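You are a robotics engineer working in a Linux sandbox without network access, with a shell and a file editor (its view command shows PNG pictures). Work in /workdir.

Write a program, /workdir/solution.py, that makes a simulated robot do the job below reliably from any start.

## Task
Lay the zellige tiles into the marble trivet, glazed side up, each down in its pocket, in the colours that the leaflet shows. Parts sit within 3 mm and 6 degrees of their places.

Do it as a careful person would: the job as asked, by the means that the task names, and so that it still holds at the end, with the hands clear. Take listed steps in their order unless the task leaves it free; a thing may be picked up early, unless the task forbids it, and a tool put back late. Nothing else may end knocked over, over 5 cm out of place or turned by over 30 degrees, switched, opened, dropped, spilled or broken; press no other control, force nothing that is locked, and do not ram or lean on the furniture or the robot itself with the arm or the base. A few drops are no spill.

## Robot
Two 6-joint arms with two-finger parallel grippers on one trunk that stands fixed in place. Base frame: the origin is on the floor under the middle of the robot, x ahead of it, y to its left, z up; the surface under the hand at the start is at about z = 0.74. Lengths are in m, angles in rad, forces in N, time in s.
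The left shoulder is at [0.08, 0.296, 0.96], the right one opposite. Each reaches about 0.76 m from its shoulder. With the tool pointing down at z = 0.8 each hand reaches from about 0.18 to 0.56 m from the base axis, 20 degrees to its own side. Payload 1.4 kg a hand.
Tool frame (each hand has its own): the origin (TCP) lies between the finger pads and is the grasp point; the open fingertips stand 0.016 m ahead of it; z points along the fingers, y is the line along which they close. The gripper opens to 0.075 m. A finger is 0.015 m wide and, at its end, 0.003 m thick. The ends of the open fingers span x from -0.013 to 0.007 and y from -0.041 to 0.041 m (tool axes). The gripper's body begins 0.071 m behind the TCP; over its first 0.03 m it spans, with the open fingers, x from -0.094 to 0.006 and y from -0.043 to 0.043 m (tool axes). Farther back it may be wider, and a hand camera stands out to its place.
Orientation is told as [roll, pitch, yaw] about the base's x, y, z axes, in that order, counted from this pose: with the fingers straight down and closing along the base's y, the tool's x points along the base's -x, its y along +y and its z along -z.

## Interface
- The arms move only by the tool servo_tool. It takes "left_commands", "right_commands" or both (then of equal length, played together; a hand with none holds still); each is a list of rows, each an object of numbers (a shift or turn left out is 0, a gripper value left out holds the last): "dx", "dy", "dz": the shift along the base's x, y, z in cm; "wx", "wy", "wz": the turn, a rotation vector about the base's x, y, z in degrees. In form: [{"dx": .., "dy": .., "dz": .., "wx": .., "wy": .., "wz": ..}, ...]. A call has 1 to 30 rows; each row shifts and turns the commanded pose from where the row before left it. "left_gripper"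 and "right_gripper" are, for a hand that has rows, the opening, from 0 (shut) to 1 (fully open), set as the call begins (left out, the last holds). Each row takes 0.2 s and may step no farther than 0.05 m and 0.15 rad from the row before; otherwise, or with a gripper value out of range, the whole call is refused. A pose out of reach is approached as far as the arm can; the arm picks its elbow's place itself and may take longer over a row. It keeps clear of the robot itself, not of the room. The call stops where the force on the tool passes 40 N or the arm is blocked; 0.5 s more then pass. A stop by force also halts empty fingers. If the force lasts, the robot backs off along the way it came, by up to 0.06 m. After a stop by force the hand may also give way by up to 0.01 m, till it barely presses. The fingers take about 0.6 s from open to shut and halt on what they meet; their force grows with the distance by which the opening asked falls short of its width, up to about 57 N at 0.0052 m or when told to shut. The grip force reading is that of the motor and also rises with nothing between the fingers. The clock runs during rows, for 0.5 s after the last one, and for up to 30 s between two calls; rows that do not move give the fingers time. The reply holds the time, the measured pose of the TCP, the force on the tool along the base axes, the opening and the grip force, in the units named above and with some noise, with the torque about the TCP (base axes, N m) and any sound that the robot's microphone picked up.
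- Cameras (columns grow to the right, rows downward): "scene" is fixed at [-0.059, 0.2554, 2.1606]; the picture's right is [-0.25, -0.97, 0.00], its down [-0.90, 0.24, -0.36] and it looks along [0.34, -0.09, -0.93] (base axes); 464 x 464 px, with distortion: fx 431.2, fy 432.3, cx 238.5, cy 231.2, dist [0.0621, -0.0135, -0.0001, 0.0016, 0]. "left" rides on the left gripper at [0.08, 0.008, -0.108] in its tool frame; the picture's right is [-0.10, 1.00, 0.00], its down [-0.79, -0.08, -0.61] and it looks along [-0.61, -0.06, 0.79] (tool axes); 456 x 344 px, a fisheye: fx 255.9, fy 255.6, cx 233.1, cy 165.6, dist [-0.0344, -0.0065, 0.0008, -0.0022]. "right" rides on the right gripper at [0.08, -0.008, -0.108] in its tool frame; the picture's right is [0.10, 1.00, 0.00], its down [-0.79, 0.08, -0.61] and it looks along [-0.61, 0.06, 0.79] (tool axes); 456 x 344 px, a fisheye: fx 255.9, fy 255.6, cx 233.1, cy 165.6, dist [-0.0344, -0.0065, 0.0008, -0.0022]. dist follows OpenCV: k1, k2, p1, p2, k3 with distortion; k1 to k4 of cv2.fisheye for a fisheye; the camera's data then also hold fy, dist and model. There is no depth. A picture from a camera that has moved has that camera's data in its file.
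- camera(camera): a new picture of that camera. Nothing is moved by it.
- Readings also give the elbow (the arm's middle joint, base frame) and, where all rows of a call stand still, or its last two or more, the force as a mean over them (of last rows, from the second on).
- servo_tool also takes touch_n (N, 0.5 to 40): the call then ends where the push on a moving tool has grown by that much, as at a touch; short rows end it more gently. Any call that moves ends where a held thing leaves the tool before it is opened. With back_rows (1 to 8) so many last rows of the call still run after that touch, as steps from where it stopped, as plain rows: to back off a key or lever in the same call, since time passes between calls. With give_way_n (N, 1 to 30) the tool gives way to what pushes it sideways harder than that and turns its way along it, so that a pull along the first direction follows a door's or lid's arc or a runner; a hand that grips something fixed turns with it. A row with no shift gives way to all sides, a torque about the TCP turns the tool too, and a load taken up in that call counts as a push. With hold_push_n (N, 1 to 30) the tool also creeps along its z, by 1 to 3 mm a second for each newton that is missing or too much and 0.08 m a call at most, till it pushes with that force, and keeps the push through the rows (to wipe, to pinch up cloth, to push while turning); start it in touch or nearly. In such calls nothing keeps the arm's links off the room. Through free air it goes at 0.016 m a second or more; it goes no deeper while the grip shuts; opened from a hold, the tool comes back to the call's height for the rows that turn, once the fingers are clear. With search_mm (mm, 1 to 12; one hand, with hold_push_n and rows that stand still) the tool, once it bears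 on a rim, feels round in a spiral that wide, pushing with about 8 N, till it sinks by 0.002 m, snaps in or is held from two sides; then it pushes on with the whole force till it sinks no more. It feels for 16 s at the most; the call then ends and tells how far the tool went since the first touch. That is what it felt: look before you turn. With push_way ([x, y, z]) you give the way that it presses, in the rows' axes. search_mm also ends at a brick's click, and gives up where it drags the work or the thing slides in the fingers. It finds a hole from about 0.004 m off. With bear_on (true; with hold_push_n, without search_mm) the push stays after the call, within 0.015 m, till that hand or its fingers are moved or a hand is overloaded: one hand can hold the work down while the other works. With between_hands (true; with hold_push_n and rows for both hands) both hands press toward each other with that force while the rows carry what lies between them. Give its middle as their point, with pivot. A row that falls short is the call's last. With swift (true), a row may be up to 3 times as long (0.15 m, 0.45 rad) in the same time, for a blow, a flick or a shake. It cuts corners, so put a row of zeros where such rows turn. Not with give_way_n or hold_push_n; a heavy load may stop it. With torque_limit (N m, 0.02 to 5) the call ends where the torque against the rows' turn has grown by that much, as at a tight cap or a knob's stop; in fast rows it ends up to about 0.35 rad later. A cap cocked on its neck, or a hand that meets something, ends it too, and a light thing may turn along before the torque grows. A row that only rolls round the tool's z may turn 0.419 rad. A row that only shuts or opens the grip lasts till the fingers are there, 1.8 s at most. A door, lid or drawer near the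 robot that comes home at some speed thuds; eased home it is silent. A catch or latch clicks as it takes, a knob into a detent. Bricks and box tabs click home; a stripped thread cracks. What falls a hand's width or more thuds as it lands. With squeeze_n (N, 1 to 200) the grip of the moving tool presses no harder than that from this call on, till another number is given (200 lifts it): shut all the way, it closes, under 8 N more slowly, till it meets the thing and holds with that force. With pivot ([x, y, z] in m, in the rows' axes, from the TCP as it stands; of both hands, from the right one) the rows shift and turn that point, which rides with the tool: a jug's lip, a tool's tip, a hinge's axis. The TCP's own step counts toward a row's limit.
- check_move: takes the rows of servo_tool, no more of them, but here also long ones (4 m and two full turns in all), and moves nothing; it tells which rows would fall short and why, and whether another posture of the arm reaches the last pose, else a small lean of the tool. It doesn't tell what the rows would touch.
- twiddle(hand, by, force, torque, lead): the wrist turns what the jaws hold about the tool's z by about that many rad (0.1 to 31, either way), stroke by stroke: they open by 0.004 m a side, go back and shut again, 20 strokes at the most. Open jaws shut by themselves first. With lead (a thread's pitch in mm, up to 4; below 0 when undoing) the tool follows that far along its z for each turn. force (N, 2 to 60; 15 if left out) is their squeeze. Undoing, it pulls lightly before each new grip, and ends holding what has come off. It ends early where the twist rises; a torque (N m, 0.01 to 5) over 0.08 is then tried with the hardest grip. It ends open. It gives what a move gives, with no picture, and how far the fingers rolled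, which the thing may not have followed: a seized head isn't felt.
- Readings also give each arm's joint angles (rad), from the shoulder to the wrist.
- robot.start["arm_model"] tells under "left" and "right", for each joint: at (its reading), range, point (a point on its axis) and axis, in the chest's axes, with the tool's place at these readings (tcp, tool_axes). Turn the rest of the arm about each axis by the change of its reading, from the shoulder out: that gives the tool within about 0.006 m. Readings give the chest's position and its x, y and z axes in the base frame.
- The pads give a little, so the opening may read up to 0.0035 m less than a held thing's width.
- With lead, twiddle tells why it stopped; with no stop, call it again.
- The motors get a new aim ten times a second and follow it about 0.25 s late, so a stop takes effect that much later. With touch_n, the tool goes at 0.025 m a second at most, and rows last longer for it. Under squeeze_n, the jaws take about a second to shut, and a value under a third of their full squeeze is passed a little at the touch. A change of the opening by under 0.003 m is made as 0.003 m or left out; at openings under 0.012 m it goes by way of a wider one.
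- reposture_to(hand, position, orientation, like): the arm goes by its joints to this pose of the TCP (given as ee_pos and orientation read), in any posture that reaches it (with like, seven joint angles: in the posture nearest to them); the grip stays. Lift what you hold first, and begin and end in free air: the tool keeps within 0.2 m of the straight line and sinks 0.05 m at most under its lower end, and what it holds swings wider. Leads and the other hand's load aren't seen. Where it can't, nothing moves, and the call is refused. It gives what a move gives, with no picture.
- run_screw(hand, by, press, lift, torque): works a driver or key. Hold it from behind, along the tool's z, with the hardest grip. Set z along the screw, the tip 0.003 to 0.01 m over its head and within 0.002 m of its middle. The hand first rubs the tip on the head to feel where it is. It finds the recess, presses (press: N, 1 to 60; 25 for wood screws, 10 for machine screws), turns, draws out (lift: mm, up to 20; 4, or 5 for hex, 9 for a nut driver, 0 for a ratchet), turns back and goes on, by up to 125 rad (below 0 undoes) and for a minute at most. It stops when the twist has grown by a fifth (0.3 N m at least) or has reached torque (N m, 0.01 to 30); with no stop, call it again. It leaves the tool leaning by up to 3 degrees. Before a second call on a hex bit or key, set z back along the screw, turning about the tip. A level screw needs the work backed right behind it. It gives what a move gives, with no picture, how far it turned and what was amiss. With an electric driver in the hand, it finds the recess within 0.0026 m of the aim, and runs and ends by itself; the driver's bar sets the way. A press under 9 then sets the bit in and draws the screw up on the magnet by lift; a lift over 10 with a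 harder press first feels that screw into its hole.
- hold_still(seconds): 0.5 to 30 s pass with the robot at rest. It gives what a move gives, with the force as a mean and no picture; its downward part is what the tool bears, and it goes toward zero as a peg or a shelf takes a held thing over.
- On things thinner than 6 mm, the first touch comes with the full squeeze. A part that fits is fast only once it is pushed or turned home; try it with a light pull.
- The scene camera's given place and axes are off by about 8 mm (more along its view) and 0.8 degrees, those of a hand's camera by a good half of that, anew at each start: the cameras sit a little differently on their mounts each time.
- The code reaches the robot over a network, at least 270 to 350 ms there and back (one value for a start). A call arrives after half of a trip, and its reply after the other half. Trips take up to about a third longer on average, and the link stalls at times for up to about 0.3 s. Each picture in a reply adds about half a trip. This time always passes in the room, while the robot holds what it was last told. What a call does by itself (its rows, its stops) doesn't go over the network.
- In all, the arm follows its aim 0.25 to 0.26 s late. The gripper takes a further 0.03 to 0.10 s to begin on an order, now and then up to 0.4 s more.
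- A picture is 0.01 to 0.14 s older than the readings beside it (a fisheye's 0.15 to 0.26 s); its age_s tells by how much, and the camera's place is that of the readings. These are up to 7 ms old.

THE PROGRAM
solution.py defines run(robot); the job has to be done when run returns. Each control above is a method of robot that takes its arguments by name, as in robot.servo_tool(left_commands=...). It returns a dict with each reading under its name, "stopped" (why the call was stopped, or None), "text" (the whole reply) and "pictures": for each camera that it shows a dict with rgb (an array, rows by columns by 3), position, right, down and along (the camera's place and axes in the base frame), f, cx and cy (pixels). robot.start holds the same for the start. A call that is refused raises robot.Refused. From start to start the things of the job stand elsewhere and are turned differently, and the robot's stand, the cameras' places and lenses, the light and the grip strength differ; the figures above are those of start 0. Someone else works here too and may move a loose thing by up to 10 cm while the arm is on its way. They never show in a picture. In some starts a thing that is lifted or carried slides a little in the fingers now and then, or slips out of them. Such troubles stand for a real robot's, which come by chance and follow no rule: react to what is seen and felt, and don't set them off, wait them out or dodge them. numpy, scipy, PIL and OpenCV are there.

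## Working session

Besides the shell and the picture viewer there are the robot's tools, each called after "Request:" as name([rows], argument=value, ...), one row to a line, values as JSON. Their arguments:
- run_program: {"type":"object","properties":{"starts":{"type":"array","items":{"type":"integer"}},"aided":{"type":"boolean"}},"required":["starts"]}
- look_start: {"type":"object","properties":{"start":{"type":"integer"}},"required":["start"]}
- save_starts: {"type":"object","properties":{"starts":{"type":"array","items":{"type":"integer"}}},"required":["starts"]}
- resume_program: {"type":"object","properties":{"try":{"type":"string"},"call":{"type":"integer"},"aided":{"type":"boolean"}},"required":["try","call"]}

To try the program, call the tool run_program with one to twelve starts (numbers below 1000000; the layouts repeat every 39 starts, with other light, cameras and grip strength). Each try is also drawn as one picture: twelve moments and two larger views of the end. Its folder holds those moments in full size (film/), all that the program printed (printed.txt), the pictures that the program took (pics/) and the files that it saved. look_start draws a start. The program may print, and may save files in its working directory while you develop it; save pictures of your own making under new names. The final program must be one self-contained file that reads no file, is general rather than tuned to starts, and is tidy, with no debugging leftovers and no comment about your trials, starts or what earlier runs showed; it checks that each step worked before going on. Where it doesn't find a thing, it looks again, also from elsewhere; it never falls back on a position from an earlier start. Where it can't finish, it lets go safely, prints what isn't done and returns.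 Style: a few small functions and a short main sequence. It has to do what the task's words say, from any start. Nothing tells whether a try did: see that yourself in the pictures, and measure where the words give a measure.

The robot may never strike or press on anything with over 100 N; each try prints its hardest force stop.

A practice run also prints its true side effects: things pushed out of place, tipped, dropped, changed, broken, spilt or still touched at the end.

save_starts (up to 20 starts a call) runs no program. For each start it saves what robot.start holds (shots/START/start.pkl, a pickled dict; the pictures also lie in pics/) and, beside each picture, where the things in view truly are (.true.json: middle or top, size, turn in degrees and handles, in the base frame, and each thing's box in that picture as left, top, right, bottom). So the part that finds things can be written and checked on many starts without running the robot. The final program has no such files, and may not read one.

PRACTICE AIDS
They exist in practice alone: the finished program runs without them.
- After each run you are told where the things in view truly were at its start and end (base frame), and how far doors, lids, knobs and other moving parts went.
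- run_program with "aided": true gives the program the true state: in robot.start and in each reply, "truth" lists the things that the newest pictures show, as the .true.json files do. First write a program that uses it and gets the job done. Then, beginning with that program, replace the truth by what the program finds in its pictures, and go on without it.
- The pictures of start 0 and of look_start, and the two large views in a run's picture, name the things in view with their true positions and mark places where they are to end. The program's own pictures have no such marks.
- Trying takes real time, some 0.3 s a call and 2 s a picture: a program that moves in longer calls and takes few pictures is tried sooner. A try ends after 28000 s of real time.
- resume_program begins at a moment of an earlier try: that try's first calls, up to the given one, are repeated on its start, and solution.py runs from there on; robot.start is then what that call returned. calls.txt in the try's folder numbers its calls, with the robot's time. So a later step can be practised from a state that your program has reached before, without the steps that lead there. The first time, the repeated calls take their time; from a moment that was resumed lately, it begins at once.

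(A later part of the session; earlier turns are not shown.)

```bash
cd /workdir; cat src/c_find.py src/d_arm.py
```

```text
# ---------------------------------------------------------------- finding tiles

WORKTOP = (0.16, 0.78, -0.74, 0.76)
# For each glaze, the mix of log red, green and blue that is lower on it than around it.
CONTRAST = {"red": (-1, 1, 0), "blue": (1, 0, -1), "green": (1, -1, 0), "yellow": (0, -1, 1), "black": (1, 0, 0)}
TILE_LINES = {shape: [polygon_edges(lifted(grown(outline, -inset), -depth), 3 * MM) for inset, depth in PROFILE]
              for shape, outline in OUTLINE.items()}
TILTS = [tilt * DEG * np.array([0, 0, 0, np.cos(way), np.sin(way), 0]) for tilt, count in ((11, 6), (22, 12), (33, 16))
         for way in np.arange(count) * 2 * np.pi / count]


def lines_in_sight(view, shape, T, foot=True):
    """Those of a tile's edges that the camera sees."""
    top, glaze, waist, bottom = TILE_LINES[shape]
    eye = apply(inv(T), view.camera[:3, 3])

    def facing(edges, slope=0.0):
        rays = eye - edges[:, 0]
        share = (rays * (edges[:, 2] - (0, 0, slope))).sum(1) / np.linalg.norm(rays, axis=1)
        if "star" not in shape or eye[2] < 30 * MM:
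            return share
        x, y, _ = (edges[:, 0] - 0.6 * rays * edges[:, 0, 2:] / rays[:, 2:]).T
        behind = np.hypot(x, y) * np.cos(abs(wrap(np.arctan2(y, x), np.pi / 4)) - np.pi / 4) < 0.73 * OUTLINE[shape][0, 0]
        return np.where(behind, 0, share)

    return np.concatenate([top[(eye[2] > 0) | (facing(top) > 0)], glaze[facing(glaze) > 0.12],
                           waist[foot & (facing(waist) > 0.4) & (facing(waist, 0.7) < 0)],
                           bottom[foot & ((eye[2] < -THICK) | (facing(bottom, 0.7) > 0))]])


def line_match(view, shape, T, foot=True, grain=None, shifts=np.zeros((1, 2))):
    """The length of a tile's edges in the picture, and how much of it the picture bears out at each of some shifts."""
    edges = lines_in_sight(view, shape, T, foot)
    uv, ahead = view.pixels(apply(T, np.array([edges[:, 0], edges[:, 0] + 3 * MM * edges[:, 1]])))
    way = (ahead - uv) @ (1, 1j) * view.shows(uv) + 1e-9
    seen, wanted = sample(view.grain if grain is None else grain, uv + shifts[:, None]), way**2 / abs(way)
    return abs(way).sum(), seen[..., 0] @ wanted.real + seen[..., 1] @ wanted.imag


def match_tile(view, shape, T, reach, foot=True):
    """As match_edges, for changes of colour of any kind."""
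    edges = lines_in_sight(view, shape, T, foot)
    uv, normal = edges_in_picture(view, edges, T)
    along = 1.5 * normal[:, None, ::-1] * (1, -1)
    logs = logs_of(sum(sample(view.rgb, across(uv, normal, reach) + k * along) for k in (-1, 0, 1)) / 3)
    offset, change = peak(np.linalg.norm(logs[:, 2:] - logs[:, :-2], axis=2), reach)
    visible = view.shows(uv + 2 * normal) & view.shows(uv - 2 * normal)
    found = visible & (change > 0.03)
    return view, edges[found, 0], (uv + normal * offset[:, None])[found], normal[found], visible.sum()


def search_tile(view, shape, guesses, reach, prior, foot=True, tries=3):
    """Shifts each guess by up to reach pixels to where it fits best, and refines the best ones, held by prior(guess).

    Returns the best pose, how much speaks for it, and how clearly its edges show (0 to 1)."""
    shifts, grain = np.mgrid[-reach:reach + 1:2, -reach:reach + 1:2].reshape(2, -1).T, cv2.GaussianBlur(view.grain, (0, 0), 1.2)
    starts, fits = [], []
    for T in guesses:
        length, shown = line_match(view, shape, T, foot, grain, shifts)
        uv = view.pixels(T[:3, 3] + [(0, 0, 0), (MM, 0, 0), (0, MM, 0)])
        starts.append((shown.max() - 0.3 * length, shifted(T, *MM * np.linalg.solve((uv[1:] - uv[0]).T, shifts[shown.argmax()]))))
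    for _, T in sorted(starts, key=first, reverse=True)[:tries]:
        T, _ = fit_edges(lambda T, reach: [match_tile(view, shape, T, reach, foot)], T, (4, 3, 2, 1.5), prior(T))
        length, (shown,) = line_match(view, shape, T, foot)
        fits.append((T, shown - 0.3 * length, shown / length))
    return best_fit(fits)


def best_fit(fits):
    return max(fits, key=lambda fit: fit[1])


def first(row):
    return row[0]


def turned(T, by):
    return [T @ level((0, 0, 0), turn) for turn in (0, -by, by)]


def lying_fit(view, tile):
    """As search_tile, for a tile that lies level or leans on something."""
    guesses, ray = turned(level(tile.pose[:3, 3], yaw_of(tile.pose)), 10 * DEG), (view.camera - tile.pose)[:3, 3]
    flat = search_tile(view, tile.shape, guesses, 26, lambda T: upright(T, 4 * MM))
    guesses = [stepped(T, tilt) for T in guesses for tilt in TILTS]
    tilted = search_tile(view, tile.shape, [T for T in guesses if T[:3, 2] @ ray > 0.25 * np.linalg.norm(ray)], 26,
                         lambda T: near_to(T, 4 * MM, 10 * DEG), tries=5)
    return tilted if tilted[1] > 1.04 * flat[1] and 6.5 * DEG < tilt_of(tilted[0]) < 45 * DEG else flat


def standing_fit(view, tile):
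    """As search_tile, for a tile that stands on one of its sides."""
    hull = cv2.convexHull(np.float32(OUTLINE[tile.shape]))[:, 0]
    sides = {round(np.arctan2(y, x) / DEG) % round(SYMMETRY[tile.shape] / DEG) for x, y in np.roll(hull, -1, 0) - hull}
    guesses = [level(tile.pose[:3, 3], heading) @ pose(turn=(np.pi / 2, 0, 0)) @ level((0, 0, THICK / 2), -side * DEG)
               for side in sides for heading in np.arange(0, 360, 12) * DEG]
    T, support, clear = search_tile(view, tile.shape, guesses, 26, lambda T: upright(T, 2 * MM), tries=5)

    def unglazed(T):
        points, _, outward = np.moveaxis(TILE_LINES[tile.shape][0], 1, 0)
        band = points[(apply(inv(T), view.camera[:3, 3]) * outward).sum(1) > 30 * MM] - (0, 0, 3 * MM)
        return np.mean(logs_of(sample(view.rgb, view.pixels(apply(T, band)))) @ CONTRAST[tile.colour])

    return min(T, T @ pose((0, 0, -THICK), (np.pi, 0, 0)), key=unglazed), support, clear


def close_fit(view, tile):
    """The pose of a tile from one slanting view, and how clearly it shows."""
    lying, standing = lying_fit(view, tile), standing_fit(view, tile)
    return (standing if standing[1] > 1.3 * lying[1] and standing[2] > 0.6 else lying)[::2]


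def quality(view, points):
    """How much a view tells about level things at these points: most when they are near and right below."""
    rays = view.camera[:3, 3] - points
    length = np.linalg.norm(rays, axis=-1)
    return np.maximum(rays[..., 2] / length - 0.5, 0) / length**2


def best_views(views, point, count=3):
    ring = point + lifted(OUTLINE["large star"])
    worth = [quality(view, point) * view.shows(view.pixels(ring)).mean() ** 3 for view in views]
    return [views[k] for k in np.argsort(worth)[::-1][:count] if worth[k] >= 0.1 * max(worth)]


def worktop_grid(cell):
    x, y = np.meshgrid(np.arange(*WORKTOP[:2], cell), np.arange(*WORKTOP[2:], cell), indexing="ij")
    return np.stack([x, y, np.full_like(x, TRIVET_Z)], -1)


def glaze_spots(views, trivet, cell=2 * MM):
    """For each colour, the places that look like that glaze, the likeliest first."""
    grid, total, maps = worktop_grid(cell), 1e-3, dict.fromkeys(CONTRAST, 0)
    grid[outside(trivet, grid) < 0, 2] += 15 * MM
    for view in views:
        logs, shown = view.from_above(logs_of(view.rgb), grid)
        r, g, b = np.moveaxis(logs, -1, 0)
        around = cv2.morphologyEx(np.where(shown, r, -3), cv2.MORPH_CLOSE, np.ones((25, 25)))
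        margins = {"red": np.minimum(r - g - 0.5, b - g + 0.45), "blue": np.minimum(b - r - 0.25, b - g),
                   "green": np.minimum(g - r - 0.22, g - b), "yellow": np.minimum(g - b - 0.55, g - r + 0.5),
                   "black": np.minimum(around - r - 0.55, 0.3 - np.ptp(logs, axis=2))}
        weight = shown * quality(view, grid)
        total = total + weight
        for colour, margin in margins.items():
            maps[colour] = maps[colour] + weight * np.clip(0.5 + margin / 0.2, 0, 1)
    spots = {}
    for colour, summed in maps.items():
        seen = cv2.GaussianBlur(summed / total, (0, 0), 8 * MM / cell)
        peaks = (seen > 0.2) & (seen == cv2.dilate(seen, np.ones((17, 17))))
        spots[colour] = grid[peaks][np.argsort(-seen[peaks])]
    return spots


def stands_out(view, tile):
    """How much more the tile's place looks like its glaze than a ring around it does."""
    points, _, outward = np.moveaxis(TILE_LINES[tile.shape][0], 1, 0)
    inside, ring = (view.pixels(apply(tile.pose, p)) for p in (np.r_[0.8 * points, 0.45 * points], points + 10 * MM * outward))
    if view.shows(inside).mean() < 0.7 or view.shows(ring).mean() < 0.5:
        return 0
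    inside, ring = (logs_of(sample(view.rgb, uv))[view.shows(uv)] @ CONTRAST[tile.colour] for uv in (inside, ring))
    return np.median(ring) - np.percentile(inside, 75)


def identify(views, colour, spot):
    """The tile of that colour that fits best at a spot if it lies level, and how sure that is."""
    finds = [(None, 0)]
    for view in views:
        fits = [(shape, *search_tile(view, shape, [level(spot, yaw) for yaw in np.arange(0, SYMMETRY[shape], 15 * DEG)], 10,
                                     lambda T: upright(T, MM), tries=2)) for shape, glaze, _, _ in LEAFLET if glaze == colour]
        shape, T, _, clear = max(fits, key=lambda fit: fit[2])
        tile = Tile(shape, colour, T)
        finds.append((tile, max(clear, 0) * stands_out(view, tile)))
    return best_fit(finds)


# ---------------------------------------------------------------- finding the trivet

POCKET_EDGES = [polygon_edges(pocket.outline, 4 * MM) for pocket in all_pockets()]
RIM_EDGES = polygon_edges(lifted(RIM), 8 * MM) * np.array([1, 1, -1])[:, None]


def fit_trivet(views, T, pockets, reaches, prior=lambda T: []):
    """The trivet's pose from its rim, its empty pockets and the tiles that lie in it."""
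    rims = np.concatenate([RIM_EDGES] + [edges for edges, pocket in zip(POCKET_EDGES, pockets) if not pocket.filled])

    def laid(view, pocket, T, reach):
        _, points, goal, normal, shown = match_tile(view, pocket.shape, T @ pocket.seat, reach, foot=False)
        return view, apply(pocket.seat, points[::2]), goal[::2], normal[::2], shown / 2

    def match(T, reach):
        return [match_edges(view, rims, T, reach) for view in views] + [
            laid(view, pocket, T, reach) for view in views for pocket in pockets if pocket.filled]

    return fit_edges(match, T, reaches, prior)


def search_trivet(view, T, pockets):
    """The trivet's pose in one view, within some millimetres of T; and how well it fits."""
    lines = [RIM_EDGES]
    for edges, pocket in zip(POCKET_EDGES, pockets):
        top = TILE_LINES[pocket.shape][0] @ pocket.seat[:3, :3].T + [pocket.seat[:3, 3], (0, 0, 0), (0, 0, 0)]
        lines.append(top if pocket.filled else edges)
    points, along, _ = np.moveaxis(np.concatenate(lines), 1, 0)
    uv, ahead = view.pixels(apply(T, np.array([points, points + MM * along])))
    way = ((ahead - uv) @ (1, 1j))[view.shows(uv)]
    shifts = np.mgrid[-7:7.1, -7:7.1, -4.5:4.6:1.5].reshape(3, -1).T * MM
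    grain = cv2.GaussianBlur(view.grain, (0, 0), 1.5) * view.free[..., None]
    seen = sample(grain, view.pixels(apply(T, points[view.shows(uv)]) + shifts[:, None])) @ (1, 1j)
    guess = shifted(T, *shifts[(seen @ (abs(way) / way) ** 2).real.argmax()])
    return fit_trivet([view], guess, pockets, (5, 3.5, 2.5, 2), near_to(guess, 0.5 * MM, 0.05 * DEG))


def trivet_guesses(view, cell=2.5 * MM):
    """Poses at which the pattern of pockets, darker than the marble, matches the picture best."""
    grid = worktop_grid(cell)
    grey, shown = view.from_above(np.log(view.grey + 10), grid)
    shown = shown.astype(np.float32)
    mean = cv2.GaussianBlur(grey * shown, (0, 0), 6) / (cv2.GaussianBlur(shown, (0, 0), 6) + 1e-6)
    dark, half, found = np.clip(mean - grey, -0.2, 0.2) * shown, 72, []
    for yaw in np.arange(0, 45, 3) * DEG:
        pattern = np.zeros((2 * half + 1, 2 * half + 1), np.float32)
        for pocket in all_pockets()[:17]:
            corners = apply(level((0, 0, 0), yaw), pocket.outline)[:, 1::-1] / cell + half
            cv2.fillPoly(pattern, [np.round(16 * corners).astype(np.int32)], 1, shift=4)
        score = cv2.filter2D(dark, -1, pattern - cv2.GaussianBlur(pattern, (0, 0), 6), borderType=cv2.BORDER_CONSTANT)
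        found.append((level(grid.reshape(-1, 3)[score.argmax()], yaw), score.max()))
    return [best_fit(found)[0] @ level((0, 0, 0), k * np.pi / 4) for k in range(4)]


def find_trivet(view, pockets):
    """The trivet's pose and how well it fits, with no guess given."""
    return best_fit(fit_trivet([view], guess, pockets, (7, 5, 4, 3, 2, 1.5)) for guess in trivet_guesses(view))


def offset_in(view, pocket, trivet):
    """How far from its seat a pocket's tile shows in a view (of no matter how far away); infinite if it does not."""
    seat = trivet @ pocket.seat
    T, _, clear = search_tile(view, pocket.shape, [seat], 8, lambda T: upright(T, 0.05 * MM), foot=False)
    return apart(T, seat) + 0.02 * abs(wrap(yaw_of(T) - yaw_of(seat))) if clear > 0.35 else np.inf


def is_laid(view, pocket, trivet):
    return offset_in(view, pocket, trivet) < 3 * MM and stands_out(view, Tile(*pocket.kind, trivet @ pocket.seat)) > 0.2


# ---------------------------------------------------------------- moving the arms

FULL_OPENING = 75 * MM
LOWEST = np.array([-2.0, -1.5, 0.55, -1.4, -1.47, -1.9])
HIGHEST = np.array([2.0, 2.0, 2.95, 1.4, 1.47, 1.9])
OVERRUN = np.array([0.04, 0.04, 0.15, 0.11, 0.04, 0.12])  # how far a correction may take the joints beyond these
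TIP = np.array([0, 0, 16 * MM])
TRAVEL_Z = 0.805  # of the fingertips
CAMERA_BOX = np.array(list(itertools.product((0.06, 0.1), (-0.03, 0.03), (-0.125, -0.1))))
BODY_BOX = np.array(list(itertools.product((-0.094, 0.006), (-0.055, 0.055), (-0.15, -0.071))))
KNUCKLES = np.array(list(itertools.product([0.007], (-0.05, 0.05), (-0.09, -0.045))))


class Trouble(Exception):
    """A step did not go as it should."""


def as_row(step):
    return dict(zip(("dx", "dy", "dz", "wx", "wy", "wz"), np.r_[step[:3] * 100, step[3:] / DEG].tolist()))


def lowest(tool):
    """The height of the lowest point of the hand, or of a tile in it."""
    return apply(tool, np.r_[CAMERA_BOX, TIP + lifted(OUTLINE["petal"], 8 * MM)])[:, 2].min()


def footing(side, errors):
    """The shift and tilt of an arm's foot."""
    foot = np.array([0.06, 0.3 * side, 0.96])
    return pose(foot + errors[6:9], (*errors[9:11], 0)) @ pose(-foot)


def true_tool(side, reading, errors):
    """The tool's true pose, given the offsets of the six joints and of the arm's foot."""
    return footing(side, errors) @ tool_for(side, joints_for(side, reading)[0] + errors[:6])


class Arm:
    """One arm. Its poses are true ones; only what is read from and told to the robot is in the motors' terms."""

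    def __init__(self, robot, name):
        self.robot, self.name, self.side = robot, name, 1 if name == "left" else -1
        self.errors = np.r_[np.zeros(9), 0.2 * DEG * self.side, -0.85 * DEG]
        self.mount, self.white = nominal_mount(self.side), np.full(3, 255.0)
        self.give = 0.7 * MM  # how much higher than read the fingers are when they bear on something
        self.parked = tool_pose((0.28, 0.38 * self.side, 0.94))
        self.read(robot.start)
        self.told, self.mishaps = self.reading.copy(), []

    def call(self, control, **arguments):
        try:
            return getattr(self.robot, control)(**arguments)
        except self.robot.Refused as refusal:
            raise Trouble(f"{control} was refused: {refusal}") from refusal

    def read(self, reply):
        turn = Rotation.from_euler("xyz", reply[self.name + "_orientation"]).as_matrix()
        self.reading = pose(reply[self.name + "_ee_pos"], turn) @ DOWN
        self.opening = reply[self.name + "_width"]
        self.reply = reply

    @property
    def tool(self):
        return true_tool(self.side, self.reading, self.errors)

    @property
    def aim(self):
        return true_tool(self.side, self.told, self.errors)

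    def joints(self, T):
        angles, spare = joints_for(self.side, inv(footing(self.side, self.errors)) @ T)
        return angles - self.errors[:6], spare

    def reaches(self, T):
        """Whether the joints allow a pose, with the hand clear of the robot's own body."""
        angles, spare = self.joints(T)
        if spare <= 0 or (angles < LOWEST).any() or (angles > HIGHEST).any():
            return False
        told = tool_for(self.side, angles)
        camera = apply(told, CAMERA_BOX)
        clears_foot = np.hypot(*(camera.mean(0)[:2] - (0.06, 0.3 * self.side))) > 0.085
        clears_shelf = (camera[:, 0].min() > 0.177 or camera[:, 2].min() > 0.86) and apply(told, KNUCKLES)[:, 0].min() > 0.168
        return clears_foot and clears_shelf

    def heading_to(self, point):
        return np.arctan2(point[1] - 0.3 * self.side, point[0] - 0.06)

    def shyness(self, T):
        """About how often something has gone wrong in a pose like this."""
        return sum(np.exp(-np.sum((step_to(P, T) / np.repeat([0.05, 0.4], 3)) ** 2)) for P in self.mishaps)

    def in_motor_terms(self, T):
        return tool_for(self.side, np.clip(self.joints(T)[0], LOWEST - OVERRUN, HIGHEST + OVERRUN))

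    def reset(self, T):
        """Goes to a pose whatever the arm was told before."""
        self.told = self.in_motor_terms(T)
        angles = Rotation.from_matrix((self.told @ DOWN)[:3, :3]).as_euler("xyz")
        self.read(self.call("reposture_to", hand=self.name, position=self.told[:3, 3].tolist(), orientation=angles.tolist()))

    def line(self, T, pace=30 * MM):
        aim = self.aim
        step = step_to(aim, T)
        count = int(max(np.linalg.norm(step[:3]) / pace, np.linalg.norm(step[3:]) / 0.12)) + 1
        return [stepped(aim, step * (k + 1) / count) for k in range(count)]

    def arc(self, T):
        """A way on which the joints turn evenly, but which neither sags nor swings out to the back."""
        aim = self.aim
        start, end = joints_for(self.side, aim)[0], joints_for(self.side, T)[0]
        count = int(max(abs(end - start).sum() / 0.13, 1.3 * len(self.line(T))))
        path = []
        for s in np.arange(1, count + 1) / count:
            P = tool_for(self.side, (1 - s) * start + s * end)
            back = (1 - s) * aim[0, 3] + s * T[0, 3] - min(0.05, apart(aim, T) / 4) * np.sin(np.pi * s)
            low = (1 - s) * lowest(aim) + s * lowest(T)
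            path.append(shifted(P, x=min(0, max(back, 0.42) - P[0, 3]), z=max(0, low - lowest(P))))
        return path

    def follow(self, path, rest=0, **options):
        for k in range(0, max(len(path), 1), 24):
            play({self: path[k:k + 24]}, rest * (k + 24 >= len(path)), **options)

    def aim_for(self, T):
        """The aim that makes up for how far the tool stands off its present one."""
        return stepped(self.aim, step_to(self.tool, T))

    def steer(self, T, rest=1, **options):
        self.follow(self.line(self.aim_for(T), 6 * MM), rest, **options)

    def approach(self, T):
        """Bobs up and comes down to a pose: on a like way the joints' friction acts alike."""
        aim = self.aim_for(T)
        self.follow(self.line(shifted(aim, z=10 * MM)) + [shifted(aim, z=z * MM) for z in (16, 16, 12, 8, 4, 0)], rest=1)

    def push_down(self, rows=10, force=6):
        """Sinks till the tool bears on something."""
        self.follow([], rest=rows, hold_push_n=force, push_way=[0, 0, -1])
        self.told[2, 3] = self.reading[2, 3] - force * 0.6 * MM

    def rise(self, height=TRAVEL_Z, **options):
        """Goes straight up till the fingertips are at that height."""
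        aim = self.aim
        self.follow(self.line(shifted(aim, z=max(0, height - apply(aim, TIP)[2])), 15 * MM), **options)

    def travel(self, T, rest=4, **options):
        """Goes to a pose over the top of whatever lies on the table."""
        if apply(self.tool, TIP)[2] < TRAVEL_Z - 8 * MM:
            self.rise()
        above = shifted(T, z=max(0, TRAVEL_Z - apply(T, TIP)[2]))
        self.follow(self.arc(above) + [shifted(T, z=(above - T)[2, 3] * s) for s in (0.5, 0)], rest, **options)
        if np.linalg.norm(step_to(self.tool, T)[:3]) > 20 * MM:
            raise Trouble(f"the {self.name} hand did not get where it was sent")

    def park(self):
        if apart(self.aim, self.parked) > 0.02:
            self.travel(self.parked, rest=0)

    def look(self):
        view = View(self.call("camera", camera=self.name)["pictures"][self.name], self.white)
        view.camera, view.reading, view.opening = self.tool @ self.mount, self.reading, self.opening
        hide_hand(view, self.tool, self.opening)
        return view


def play(paths, rest=0, opening=None, **options):
    """Runs paths of equal length, one for each arm, and lets the arms settle for some rows."""
    ways = {arm: [arm.told] + [arm.in_motor_terms(T) for T in path] for arm, path in paths.items()}
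    for arm, way in ways.items():
        options[arm.name + "_commands"] = [as_row(step_to(a, b)) for a, b in zip(way, way[1:])] + [{"dx": 0.0}] * rest
        if opening is not None:
            options[arm.name + "_gripper"] = float(np.clip(opening / FULL_OPENING, 0, 1))
    reply = arm.call("servo_tool", **options)
    stopped = reply["stopped"] or next((line for line in reply["text"].splitlines() if "out of reach" in line), None)
    for arm, way in ways.items():
        arm.read(reply)
        arm.told = arm.reading.copy() if stopped else way[-1]
    if stopped:
        raise Trouble(stopped)


# ---------------------------------------------------------------- calibrating on the trivet

def viewpoints(arm, spot, count):
    """Reachable poses, as unlike each other as can be, from which the camera sees a spot."""
    ahead = arm.heading_to(spot)
    poses = [level((*spot[:2], z), ahead + turn * DEG) @ pose((-back, 0, 0)) @ tool_pose((0, 0, 0), aside * DEG, lean * DEG)
             for z in (0.85, 0.9) for back in (0.03, 0.08, 0.14, 0.2) for turn in (0, -35, 35, -70, 70)
             for aside in (0, -25, 25) for lean in (0, 15, 30)]
    seen = [apply(inv(T @ arm.mount), spot) for T in poses]
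    poses = [T for T, (x, y, z) in zip(poses, seen) if -0.5 < y / z < 0 and abs(x / z) < 0.45
             and arm.reaches(T) and abs(arm.joints(T)[0][5]) < 1.7 and arm.shyness(T) < 0.5]
    if len(poses) < count:
        raise Trouble(f"the {arm.name} hand cannot get a view of the trivet")
    angles, chosen = np.array([arm.joints(T)[0] for T in poses]), [0]
    while len(chosen) < count:
        chosen.append(np.linalg.norm(angles[:, None] - angles[chosen], axis=2).min(1).argmax())
    return [poses[k] for k in sorted(chosen, key=lambda k: angles[k, 5])]


def calibrate(sightings, trivet):
    """Sets the arms' errors so that all sightings (reading, trivet's pose from the tool) agree; returns its pose."""
    usual = np.array([np.r_[arm.errors, 0, 0] for arm in sightings])
    spread = np.array([2 * DEG] * 6 + [6 * MM, 6 * MM, 3 * MM] + [0.3 * DEG] * 2 + [0.4 * DEG] * 2)

    def unpack(p):
        return level((*p[:2], TRIVET_Z), p[2]), zip(sightings, usual + p[3:].reshape(usual.shape) * spread)

    def misses(p):
        T, arms = unpack(p)
        found = [step_to(T, true_tool(arm.side, reading, e) @ pose(turn=(*e[11:], 0)) @ seen)
                 for arm, e in arms for reading, seen in sightings[arm]]
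        return np.r_[np.ravel(np.divide(found, [MM] * 3 + [0.15 * DEG] * 3)), p[3:]]

    fit = least_squares(misses, np.r_[trivet[:2, 3], yaw_of(trivet), np.zeros(usual.size)], loss="soft_l1", f_scale=2)
    if np.percentile(abs(fit.fun), 95) > 4:
        raise Trouble("the views of the trivet do not agree")
    trivet, arms = unpack(fit.x)
    for arm, e in arms:
        arm.errors, arm.mount = e[:11], pose(turn=(*e[11:], 0)) @ arm.mount
    return trivet


def study_trivet(arm, trivet):
    """Looks at the trivet from several sides: finds the camera's mount and white, and returns the sightings."""
    views = []
    for T in viewpoints(arm, trivet[:3, 3], 6):
        arm.travel(T, rest=5, opening=45 * MM)
        views.append(arm.look())
    mounts = sorted((find_mount(view, arm.side, view.opening) for view in views), key=lambda fit: -fit[1])[:3]
    arm.mount = stepped(arm.mount, np.median([step_to(arm.mount, mount) for mount, _ in mounts], 0))
    sightings, whites = [], []
    for view in views:
        T, share = find_trivet(view, all_pockets())
        T = T @ level((0, 0, 0), np.pi * round((yaw_of(trivet) - yaw_of(T)) / np.pi))
        if share > 0.65 and abs(wrap(yaw_of(trivet) - yaw_of(T))) < 15 * DEG:
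            sightings.append((view.reading, arm.mount @ inv(view.camera) @ T))
            uv = view.pixels(apply(T, RIM_EDGES[:, 0] * 0.93))
            whites += list(sample(view.rgb, uv)[view.shows(uv)])
    if len(sightings) < 3:
        raise Trouble(f"the {arm.name} hand does not see the trivet well")
    arm.white = arm.white * np.median(whites, 0)
    return sightings
```

```bash
cd /workdir; cat src/e_plan.py
```

```text
# ---------------------------------------------------------------- choosing grips

# The ways to hold each shape: the hand's heading on the tile, the width between the fingers, and whether that is firm.
HOLDS = {"petal": [(0, 30 * MM, True), (50.2 * DEG, 43.5 * MM, False), (-50.2 * DEG, 43.5 * MM, False)],
         "diamond": [(32.2 * DEG, 28.8 * MM, True), (-32.2 * DEG, 28.8 * MM, True)],
         "large star": [(22.5 * DEG, 49.5 * MM, True)], "small star": [(22.5 * DEG, 37 * MM, True)]}
LEANS = np.array([0, 10, 20, 27, 31, 34, 38, 42, 46, -10, -20]) * DEG
BITE = 8 * MM  # how far the fingers reach down a tile's sides


def tips_at(position, yaw, lean):
    """The tool pose that brings the lowest corners of the fingers down to a point."""
    return level(position, yaw) @ tool_pose(7 * MM * np.sin([lean, 0, abs(lean)]), 0, lean) @ pose(-TIP)


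def can_work(arm, tool):
    """Whether the arm reaches a pose and the space above it, with its hand clear of what lies on the table."""
    return (tool[1, 3] * arm.side > -0.16 and apply(tool, np.r_[CAMERA_BOX, BODY_BOX])[:, 2].min() > 0.774
            and arm.reaches(tool) and arm.reaches(shifted(tool, z=0.05)))


def clears_leaflet(tool):
    """The leaflet stands right behind the rearmost tiles and leans back."""
    x, _, z = apply(tool, BODY_BOX).T
    return tool[0, 3] < 0.46 or (x - tool[0, 3] < 0.75 * (z - TABLE_Z) + 10 * MM).all()


def top_points(shape, T):
    rim = TILE_LINES[shape][0][:, 0]
    return apply(T, np.r_[rim, 0.6 * rim[::2]])


class Grip:
    """One way for one arm to hold a tile."""

    def __init__(self, arm, heading, width, firm, lean):
        self.arm, self.width, self.firm, self.lean = arm, width, firm, lean
        self.hold = tips_at((0, 0, -BITE), heading, lean)  # the tool in the tile's frame
        self.cost = 8 * (not firm) + (abs(lean - 8 * DEG) / (20 * DEG)) ** 3

    def room(self, T, obstacles):
        """The least gap between any of these points and the backs of the fingers, shut on a tile at T."""
        x, y, z = apply(inv(T @ self.hold), obstacles).T
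        up = TIP[2] - z
        beside = (up > -2 * MM) & (x < 10 * MM) & (x > -9 * MM - 0.8 * up)
        return np.min(abs(y[beside]) - self.width / 2 - 2.6 * MM - 0.14 * up[beside], initial=1)

    def works(self, T, obstacles):
        return can_work(self.arm, T @ self.hold) and clears_leaflet(T @ self.hold) and self.room(T, obstacles) > 3 * MM

    def strain(self, T):
        """How near the arm comes to the ends of its reach and of its wrist's turns, and to its mishaps."""
        *_, elbow, _, bend, roll = self.arm.joints(T @ self.hold)[0]
        return 4 * max(0, 0.9 - elbow) + 0.3 * bend**2 + 0.1 * roll**2 + 2 * self.arm.shyness(T @ self.hold)


def options(grips, shape, T, obstacles):
    """For each grip that works on a tile at T: its strain there, and the tile's pose that goes with it."""
    found = {grip: [(grip.strain(P), P) for P in alike(shape, T) if grip.works(P, obstacles)] for grip in grips}
    return {grip: min(rows, key=first) for grip, rows in found.items() if rows}


def cheapest(takes, puts):
    """Of the grips that work at both ends of a move, the best: cost, grip, and the tile's poses before and after."""
    moves = [(grip.cost + takes[grip][0] + puts[grip][0], grip, takes[grip][1], puts[grip][1]) for grip in takes if grip in puts]
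    return min(moves, key=first, default=(99, None, None, None))


def slanting_view(arms, point):
    """An arm, and a pose from which its camera sees a point from close by at a slant."""
    views, slants = [], ((38, 55), (25, 55), (10, 40), (-5, 25), (42, 68))
    for arm, turn, aside, (lean, slant) in itertools.product(arms, np.arange(-90, 91, 30), (0, -0.05, 0.05), slants):
        tool = tips_at((0, aside, TRAVEL_Z), 0, lean * DEG)
        x, _, z = (tool @ arm.mount)[:3, 3]
        tool = shifted(tool, x=-x - (z - point[2]) * np.tan(slant * DEG))
        tool = level((*point[:2], 0), arm.heading_to(point) + turn * DEG) @ tool
        if can_work(arm, tool) and can_work(arm, shifted(tool, x=-14 * MM)):
            cost = abs(turn) / 30 + 40 * abs(aside) - lean / 30 + abs(slant - 54) / 6 + 4 * (slant > 60) - arm.side * point[1]
            views.append((cost + 5 * arm.shyness(tool), arm, tool))
    if not views:
        raise Trouble("a tile lies out of reach")
    return min(views, key=first)[1:]
```

```bash
cd /workdir; cat src/f_job.py
```

```text
# ---------------------------------------------------------------- handling one tile

HOVER = 11 * MM  # over its seat, a tile is then just clear of the marble


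def line_up(arm, locate, tolerance):
    """Moves the tool to a pose in free air, which locate finds anew in each view. Returns the last view and pose."""
    for attempt in range(10):
        view = arm.look()
        goal = locate(view)
        miss = step_to(goal, arm.tool)
        if np.hypot(*miss[:2]) + 20 * MM * abs(miss[5]) < tolerance + (0.18 * attempt) ** 2 * MM and abs(miss[2]) < 4 * MM:
            return view, goal
        arm.approach(goal)
    raise Trouble(f"the {arm.name} hand does not come to rest where it should")


def sink(arm, goal, up):
    """Lowers the tool, which is lined up over a goal, to the goal's height."""
    def over():
        return (arm.tool - goal)[:3, 3] @ up

    arm.follow(arm.line(shifted(arm.aim, *(-over() * up)), 4 * MM), rest=1)
    if abs(over()) > 2 * MM:
        arm.steer(goal)
    if over() > 4 * MM:
        raise Trouble(f"the {arm.name} hand's fingers do not get down")


def feel_top(grip, tile):
    """Touches a level tile with the shut fingers, for its height."""
    touch = tile.pose @ pose((0, 0, BITE)) @ grip.hold
    grip.arm.travel(shifted(touch, z=22 * MM), rest=2, opening=0)
    grip.arm.steer(shifted(touch, z=8 * MM))
    grip.arm.push_down()
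    higher = grip.arm.tool[2, 3] - touch[2, 3]
    if abs(higher) > 9 * MM:
        raise Trouble(f"the {tile.name} is not felt where it was")
    tile.pose = shifted(tile.pose, z=higher + grip.arm.give)


def pick(grip, tile, obstacles):
    """Feels for the tile, lines the fingers up with it and shuts them on it."""
    arm, lies_level = grip.arm, tilt_of(tile.pose) < 5 * DEG
    gap = np.clip(grip.room(tile.pose, obstacles) / 2, 3 * MM, 6 * MM)
    above = pose((0, 0, BITE + 6 * MM)) @ grip.hold
    if lies_level:
        feel_top(grip, tile)
        arm.rise(tile.pose[2, 3] + 20 * MM)
    else:
        arm.travel(shifted(tile.pose @ above, z=20 * MM))
    arm.follow([], rest=2, opening=grip.width + 2 * gap)
    arm.approach(tile.pose @ above)
    planned = tile.pose
    prior = near_to(planned, (5 * MM, 5 * MM, (0.25 if lies_level else 3) * MM), (0.2 * DEG, 0.2 * DEG, 10 * DEG))

    def locate(view):
        tile.pose, _, clear = search_tile(view, tile.shape, turned(tile.pose, 12 * DEG), 20, lambda T: prior)
        if clear < 0.45 or apart(tile.pose, planned) > 16 * MM:
            raise Trouble(f"the {tile.name} is not seen where it was")
        return tile.pose @ above

    line_up(arm, locate, min(gap / 2, 2.5 * MM))
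    sink(arm, tile.pose @ grip.hold, tile.pose[:3, 2])
    load = Load(grip, tile)
    arm.follow([], rest=6, opening=0, squeeze_n=45)
    return load


class Load:
    """A tile between the fingers; held is its pose in the tool's frame."""

    def __init__(self, grip, tile):
        self.grip, self.arm, self.tile, self.raised = grip, grip.arm, tile, 0.0
        x, _, z = (inv(self.arm.tool) @ tile.pose)[:3, 3]
        self.held = pose((x, 0, z), inv(grip.hold)[:3, :3])

    @property
    def pose(self):
        return self.arm.tool @ self.held

    def ray(self):
        """The way from the camera to the tile, along which a picture tells little about its place."""
        way = (self.pose - self.arm.tool @ self.arm.mount)[:3, 3]
        return way / np.linalg.norm(way)

    def is_held(self):
        return -4.5 * MM < self.arm.opening - self.grip.width < 1.5 * MM

    def check(self):
        if not self.is_held():
            raise Trouble(f"the {self.arm.name} hand does not hold the {self.tile.name}")

    def see(self, view, in_air=True):
        """Finds how the tile sits in the fingers, at its known distance from the camera, and hides it in the view."""
        self.check()
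        shape, before, ray, to_tool = self.tile.shape, self.pose, self.ray(), inv(self.arm.tool)

        def prior(T):
            moved = step_to(self.held, to_tool @ T) / (4 * MM, 0.5 * MM, 4 * MM, 0.2 * DEG, DEG, 0.2 * DEG)
            return np.r_[moved, (T - before)[:3, 3] @ ray / (0.15 * MM)]

        T, _, clear = search_tile(view, shape, [before], 12 if in_air else 2, lambda T: prior, foot=in_air)
        if clear > 0.4:
            self.held = to_tool @ T
        view.hide(apply(self.pose, np.concatenate([lifted(1.1 * OUTLINE[shape], z) for z in (0, -THICK)])))

    def foot_is_hidden(self, above, below):
        """Whether marble shows, in the second view, where the first one shows the tile's bare foot."""
        T = above.camera @ inv(self.arm.mount) @ self.held
        points = lines_in_sight(above, self.tile.shape, T)[:, 0]
        uv = above.pixels(apply(T, points[np.isclose(points[:, 2], -PROFILE[1, 1])] - (0, 0, 2.6 * MM)))
        return len(uv) > 3 and np.median((logs_of(sample(below.rgb, uv)) - logs_of(sample(above.rgb, uv)))[:, 2]) > 0.15

    def carry_over(self, goal):
        self.arm.travel(shifted(goal, z=26 * MM) @ inv(self.held), rest=2)
        self.arm.approach(shifted(goal, z=HOVER + 2 * MM) @ inv(self.held))

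    def insert(self, seat_in, attempt):
        """Lowers the tile into the seat that seat_in finds in a view. Returns whether it went in."""
        def locate(view):
            self.see(view)
            return shifted(seat_in(view), z=HOVER) @ inv(self.held)

        above, _ = line_up(self.arm, locate, 0.9 * MM)
        self.arm.push_down(force=6 + attempt)
        below = self.arm.look()
        sunk = self.foot_is_hidden(above, below)
        self.see(below, in_air=False)
        miss, ray = (self.pose - seat_in(below))[:3, 3], self.ray()
        if np.linalg.norm(np.cross(miss, ray)) < 3 * MM and miss[2] < (4.5 if sunk else 0.8 + 0.4 * attempt) * MM:
            self.arm.give += 0.3 * np.clip(self.raised - miss @ ray * ray[2], -4 * MM, 4 * MM)
            return True
        if not sunk and miss[2] > 1.5 * MM:  # it stands on the marble, which tells its distance from the camera
            move = ray * np.clip(0.8 * (7 * MM - miss[2]) / ray[2], -4 * MM, 4 * MM)
            self.held, self.raised = inv(self.arm.tool) @ shifted(self.pose, *move), self.raised + move[2]
        return False


def let_go(arm):
    arm.follow([shifted(arm.aim, z=3 * MM)], rest=3, opening=arm.opening + 8 * MM)
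    arm.rise(rest=3)


# ---------------------------------------------------------------- the job

SURVEY = [(0.27, 0.46, 0.94, -10), (0.42, 0.46, 0.90, 0), (0.55, 0.46, 0.89, 18),
          (0.55, 0.14, 0.89, 18), (0.42, 0.14, 0.90, 0), (0.27, 0.14, 0.94, -10)]
HANDLES = {"small star": 23 * MM, "diamond": 28 * MM}  # from a pocket's middle to that of the marble outside it
NOTHING = np.zeros((1, 3))
PATIENCE = 7  # setbacks in a row after which a kind of tile is given up


class Job:
    def __init__(self, robot):
        self.arms = [Arm(robot, "left"), Arm(robot, "right")]
        self.grips = {shape: [Grip(arm, *hold, lean) for arm in self.arms for hold in holds for lean in LEANS]
                      for shape, holds in HOLDS.items()}
        self.pockets, self.tiles, self.doubted, self.places = all_pockets(), [], [], []
        self.trivet = self.trivet_at_first = self.load = self.kind = None
        self.troubles, self.setbacks = 0, collections.Counter()

    def use(self, arm):
        for other in self.arms:
            if other is not arm:
                other.park()
        return arm

    def empty(self, kind=None):
        return [pocket for pocket in self.pockets if not pocket.filled and kind in (None, pocket.kind)]

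    def to_do(self):
        return [pocket for pocket in self.empty() if self.setbacks[pocket.kind] < PATIENCE and self.puts(pocket)]

    def laid_points(self):
        return np.concatenate([NOTHING] + [top_points(p.shape, self.trivet @ p.seat) for p in self.pockets if p.filled])

    def obstacles(self, but=None):
        rim = apply(self.trivet, polygon_edges(lifted(RIM), 4 * MM)[:, 0])
        return np.concatenate([rim, self.laid_points()] + [top_points(t.shape, t.pose) for t in self.tiles if t is not but])

    def takes(self, tile):
        return options(self.grips[tile.shape], tile.shape, tile.pose, self.obstacles(tile))

    def puts(self, pocket, trivet=None):
        seat = (self.trivet if trivet is None else trivet) @ pocket.seat
        return options([grip for grip in self.grips[pocket.shape] if grip.firm], pocket.shape, seat, self.laid_points())

    # ------------------------------------------------------------ looking

    def get_bearings(self):
        """Finds the trivet, and on it the errors of both arms."""
        for arm in self.arms:
            arm.reset(arm.parked)
        for x, arm in itertools.product((0.38, 0.45, 0.3), self.arms):
            self.use(arm).travel(tool_pose((x, 0.1 * arm.side, 0.94), -20 * DEG * arm.side, 10 * DEG))
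            trivet, share = find_trivet(arm.look(), self.pockets)
            if share > 0.75:
                self.trivet = calibrate({arm: study_trivet(self.use(arm), trivet) for arm in self.arms}, trivet)
                self.trivet_at_first = self.trivet
                return
        raise Trouble("the trivet was not found")

    def survey(self):
        """Looks over the whole worktop, after each trouble from other places, for the trivet and the tiles."""
        views, aside = [], (0, 0.035, -0.035)[self.troubles % 3]
        for arm in self.arms:
            for x, y, z, lean in SURVEY:
                self.use(arm).travel(tool_pose((x, y * arm.side + aside, z), 0, lean * DEG), rest=5, opening=14 * MM)
                views.append(arm.look())
        self.locate_trivet(best_views(views, self.trivet[:3, 3]))
        self.check_laid(views)
        self.find_tiles(views)

    def locate_trivet(self, views):
        T, share = fit_trivet(views, self.trivet, self.pockets, (8, 5, 3, 2.5))
        if share < 0.5:
            guesses = [guess @ level((0, 0, 0), turn) for guess in trivet_guesses(views[0]) for turn in (0, np.pi)]
            T, share = best_fit(fit_trivet(views, guess, self.pockets, (8, 5, 3, 2.5)) for guess in guesses)
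        if share < 0.45:
            raise Trouble("the trivet was not found again")
        self.trivet = level((*T[:2, 3], TRIVET_Z), yaw_of(T))

    def trivet_in(self, view):
        """The trivet's pose as one view shows it, which leaves out the errors of that arm."""
        T, share = search_trivet(view, self.trivet, self.pockets)
        if share < 0.4:
            raise Trouble("the trivet is not where it was")
        return T

    def check_laid(self, views):
        seen = {view: self.trivet_in(view) for view in best_views(views, self.trivet[:3, 3], 4)}
        for pocket in self.pockets:
            pocket.filled = pocket.filled and min(offset_in(view, pocket, T) for view, T in seen.items()) < 5 * MM

    def find_tiles(self, views):
        """Takes as loose tiles the likeliest finds of each kind, as many as there are empty pockets."""
        finds = []
        for colour, spots in glaze_spots(views, self.trivet).items():
            laid = [self.trivet @ p.seat for p in self.pockets if p.filled and p.colour == colour]
            for spot in [s for s in spots if s[0] < 0.72 and all(apart(pose(s), T) > 20 * MM for T in laid)][:24]:
                tile, sure = identify(best_views(views, spot), colour, spot)
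                doubts = sum(t.colour == colour and apart(t.pose, pose(spot)) < 20 * MM for t in self.doubted)
                finds.append((sure * 0.6 ** (doubts + (colour == "black" and outside(self.trivet, spot) < 0)), tile))
        self.tiles = []
        for sure, tile in sorted(finds, key=first, reverse=True):
            wanted = sure > 0.04 and len(self.empty(tile.kind)) > sum(t.kind == tile.kind for t in self.tiles)
            if wanted and all(apart(tile.pose, t.pose) > 25 * MM for t in self.tiles):
                self.tiles.append(tile)

    def study(self, tile):
        """Looks closely at a tile that seemed loose; it may turn out to be laid."""
        arm, tool = slanting_view(self.arms, tile.pose[:3, 3])
        self.use(arm).travel(tool, opening=FULL_OPENING)
        view = arm.look()
        for pocket in self.empty(tile.kind):
            if apart(self.trivet @ pocket.seat, tile.pose) < 15 * MM and is_laid(view, pocket, self.trivet_in(view)):
                pocket.filled = True
                return self.tiles.remove(tile)
        T, clear = close_fit(view, tile)
        sunk = outside(self.trivet, T[:3, 3]) < 0 and T[2, 3] < TRIVET_Z + 5 * MM
        if clear < 0.45 or sunk or apart(T, tile.pose) > 28 * MM:
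            self.doubted.append(tile)
            raise Trouble(f"the {tile.name} is not where it seemed to be")
        tile.pose, tile.studied = T, True
        if tilt_of(T) > 60 * DEG:
            self.topple(tile)
            raise Trouble(f"the {tile.name} stood on its side")

    # ------------------------------------------------------------ moving tiles

    def topple(self, tile):
        """Tips a tile that stands on its side over onto its back."""
        middle, back = apply(tile.pose, (0, 0, -THICK / 2)) + (0, 0, 2 * MM), -tile.pose[:3, 2] * (1, 1, 0)
        for arm, lean in itertools.product(sorted(self.arms, key=lambda arm: -arm.side * middle[1]), (20, 10, 34, 0)):
            start, end = (tips_at(middle + way * MM * back, arm.heading_to(middle), lean * DEG) for way in (-32, 18))
            if can_work(arm, start) and can_work(arm, end) and clears_leaflet(end):
                self.use(arm).travel(shifted(start, z=20 * MM), opening=0)
                arm.approach(start)
                return arm.steer(end)

    def take(self, grip, tile, T):
        self.use(grip.arm)
        tile.pose = T
        self.load = pick(grip, tile, self.obstacles(tile))
        self.load.check()
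        self.tiles.remove(tile)
        if tilt_of(T) < 5 * DEG and outside(self.trivet, T[:3, 3]) > 0:
            self.places.append(tile.pose[:3, 3])

    def lay(self, seat, pocket):
        """Lays the held tile into a pocket and sees that it lies in it."""
        arm, local = self.load.arm, inv(self.trivet) @ seat
        for attempt in range(6):
            self.load.carry_over(seat)
            if self.load.insert(lambda view: self.trivet_in(view) @ local, attempt):
                break
        else:
            raise Trouble(f"the {pocket.name} does not go down into its pocket")
        self.load = None
        let_go(arm)
        view = arm.look()
        pocket.filled = offset_in(view, pocket, self.trivet_in(view)) < 3.5 * MM
        if not pocket.filled:
            raise Trouble(f"the {pocket.name} does not lie in its pocket")
        self.setbacks[pocket.kind] = 0

    def set_down(self, spot):
        """Leaves the held tile level at a free spot."""
        load = self.load
        load.carry_over(spot)
        load.see(load.arm.look())
        load.arm.steer(shifted(spot, z=7 * MM) @ inv(load.held))
        load.arm.push_down()
        load.tile.pose, self.load = level(load.pose[:3, 3], yaw_of(load.pose)), None
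        self.tiles.append(load.tile)
        let_go(load.arm)

    def free_spots(self, tile):
        """Poses before the trivet, or where tiles have lain, at which a tile would be well clear of everything."""
        obstacles = self.obstacles(tile)
        before = itertools.product((0.31, 0.27, 0.23), self.trivet[1, 3] + np.arange(-0.32, 0.33, 0.08), [TABLE_Z + THICK])
        for spot in [*before, *self.places]:
            if np.hypot(*(obstacles - spot)[:, :2].T).min() > 55 * MM and outside(self.trivet, spot) > 0:
                yield from (level(spot, yaw) for yaw in np.arange(0, SYMMETRY[tile.shape] - 0.01, 22.5 * DEG))

    def detour(self, tile, takes):
        """The best move of a tile to a free spot, from where it can then be laid."""
        puts = [self.puts(pocket) for pocket in self.empty(tile.kind)]
        grips, moves = set(takes).union(*puts), []
        for spot in self.free_spots(tile):
            there = options(grips, tile.shape, spot, NOTHING)
            cost, grip, start, end = cheapest(takes, there)
            if grip:
                cost += min(cheapest(there, put)[0] for put in puts) + 12 * max(0, 0.29 - spot[0, 3])
                moves.append((cost, grip, start, end))
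        if not moves:
            raise Trouble(f"the {tile.name} cannot be moved")
        return min(moves, key=first)

    def set_aside(self, tile):
        self.setbacks[self.kind] += 1
        _, grip, start, end = self.detour(tile, self.takes(tile))
        self.take(grip, tile, start)
        self.set_down(end)

    def advance(self, kind):
        """Takes one step toward filling the pockets of a kind."""
        self.kind = kind
        strays = [tile for tile in self.tiles if outside(self.trivet, tile.pose[:3, 3]) < 0]
        tiles = strays or [tile for tile in self.tiles if tile.kind == kind]
        unknown = [tile for tile in tiles if not tile.studied]
        if not tiles:
            raise Trouble(f"no loose {kind[1]} {kind[0]} was found")
        if unknown:
            return self.study(max(unknown, key=lambda tile: tile.pose[1, 3]))
        if strays:
            return self.set_aside(strays[0])
        pockets = [pocket for pocket in self.to_do() if pocket.kind == kind]
        puts = [self.puts(pocket) for pocket in pockets]
        moves = [[cheapest(takes, put) for put in puts] for takes in map(self.takes, tiles)]
        pairs = zip(*linear_sum_assignment([[move[0] for move in row] for row in moves]))
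        i, k = min(pairs, key=lambda pair: moves[pair[0]][pair[1]][0])
        _, grip, start, seat = moves[i][k]
        if not grip:
            return self.set_aside(tiles[i])
        self.take(grip, tiles[i], start)
        self.lay(seat, pockets[k])

    # ------------------------------------------------------------ bringing the trivet within reach

    def handy_place(self):
        """A place, hardly off the trivet's own, at which no hand has to lean far for the farthest pockets."""
        def worst_cost(T):
            return max(min((grip.cost + strain for grip, (strain, _) in self.puts(pocket, T).items()), default=99)
                       for pocket in self.pockets)

        if worst_cost(self.trivet_at_first) < 3:
            return self.trivet
        goals = [(worst_cost(goal) + 2 * abs(turn), goal) for turn in np.array([0, 12, -12, 24, -24]) * DEG
                 for goal in [stepped(self.trivet_at_first, np.array([-43 * MM, 0, 0, 0, 0, turn]))]
                 if not turn or all(outside(goal, tile.pose[:3, 3]) > 60 * MM for tile in self.tiles)]
        return min(goals, key=first)[1]

    def pinch(self, arm, goal):
        """Takes hold of the marble between the rim and an empty pocket at the arm's side. Returns the hold."""
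        pockets = [p for p in self.pockets if p.shape == "small star" or p.colour == "yellow" and abs(p.seat[0, 3]) < MM]
        pocket = max(pockets, key=lambda p: arm.side * np.sin(yaw_of(self.trivet @ p.seat)))
        spot = pocket.seat @ pose((HANDLES[pocket.shape], 0, -PROUD - 6 * MM))
        holds = [tips_at(spot[:3, 3], yaw_of(spot) - arm.side * np.pi / 2, lean) for lean in LEANS]
        holds = [hold for hold in holds if can_work(arm, self.trivet @ hold) and can_work(arm, goal @ hold)]
        if not holds:
            raise Trouble("the trivet cannot be taken hold of")
        hold = min(holds, key=lambda hold: round(arm.shyness(self.trivet @ hold)))
        arm.travel(shifted(self.trivet @ hold, z=24 * MM), opening=2 * HANDLES[pocket.shape])
        arm.approach(shifted(self.trivet @ hold, z=12 * MM))
        _, over = line_up(arm, lambda view: shifted(self.trivet_in(view) @ hold, z=12 * MM), 1.5 * MM)
        sink(arm, shifted(over, z=-12 * MM), np.array([0, 0, 1]))
        arm.follow([], rest=6, opening=0, squeeze_n=200)
        if not 12 * MM < arm.opening < 28 * MM:
            raise Trouble(f"the {arm.name} hand does not hold the trivet")
        return inv(self.trivet) @ arm.tool

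    def slide_trivet(self, goal):
        """Both hands take some of the trivet's weight and slide it."""
        start, step = self.trivet, step_to(self.trivet, goal)
        self.use(None)
        holds = {arm: self.pinch(arm, goal) for arm in self.arms}
        way = [pose((0, 0, 7 * MM))] + [shifted(stepped(start, s * step), z=14 * MM) @ inv(start) for s in np.linspace(0, 1, 14)]
        play({arm: [motion @ arm.aim for motion in way] for arm in self.arms}, rest=3)
        play({arm: arm.line(arm.tool, 1)[-1:] for arm in self.arms}, rest=2)
        play({arm: [] for arm in self.arms}, rest=3, opening=max(arm.opening for arm in self.arms) + 16 * MM)
        left, right = (arm.tool @ inv(holds[arm]) for arm in self.arms)
        self.trivet = stepped(left, step_to(left, right) / 2)
        for arm in self.arms:
            arm.rise(0.85, rest=4)
        self.locate_trivet([arm.look() for arm in self.arms])

    def bring_within_reach(self):
        goal = self.handy_place()
        for _ in range(3):
            if apart(self.trivet, goal) < 7 * MM and abs(step_to(self.trivet, goal)[5]) < 4 * DEG:
                break
            self.slide_trivet(goal)

    # ------------------------------------------------------------ the whole

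    def note_trouble(self):
        self.troubles += 1
        self.setbacks[self.kind] += 1
        for arm in self.arms:
            arm.mishaps.append(arm.tool)

    def free_hands(self):
        """Puts down what is still held, at a free spot if it can, and brings both hands up and clear."""
        if self.load and self.load.is_held():
            with contextlib.suppress(Trouble):
                self.set_down(self.detour(self.load.tile, {self.load.grip: (0, None)})[3])
        load, self.load = self.load, None
        if load and load.arm.opening > 10 * MM:
            with contextlib.suppress(Trouble):
                load.arm.push_down(rows=24)
            let_go(load.arm)
        for arm in self.arms:
            if apply(arm.tool, TIP)[2] < TRAVEL_Z - 15 * MM:
                let_go(arm)
        for arm in self.arms:
            arm.rise(0.85, rest=2)
            arm.reset(arm.tool)

    def work(self):
        """Does what is still to be done, from whatever state things are in, and sees afterwards that it is done."""
        if self.troubles:
            self.free_hands()
        if self.trivet is None:
            self.get_bearings()
        self.survey()
        if len(self.empty()) == len(self.pockets) and self.setbacks[None] < PATIENCE:
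            self.bring_within_reach()
        for _ in range(3):
            while pockets := self.to_do():
                self.advance(pockets[0].kind)
            self.survey()
            if not self.to_do():
                break


def run(robot):
    job = Job(robot)
    while job.troubles < 30:
        try:
            job.work()
            break
        except (Trouble, ValueError) as trouble:
            print("Looking again:", trouble)
            job.note_trouble()
    with contextlib.suppress(Trouble):
        job.free_hands()
        job.use(None)
    print("Not laid:", ", ".join(pocket.name for pocket in job.empty()) or "nothing")
```

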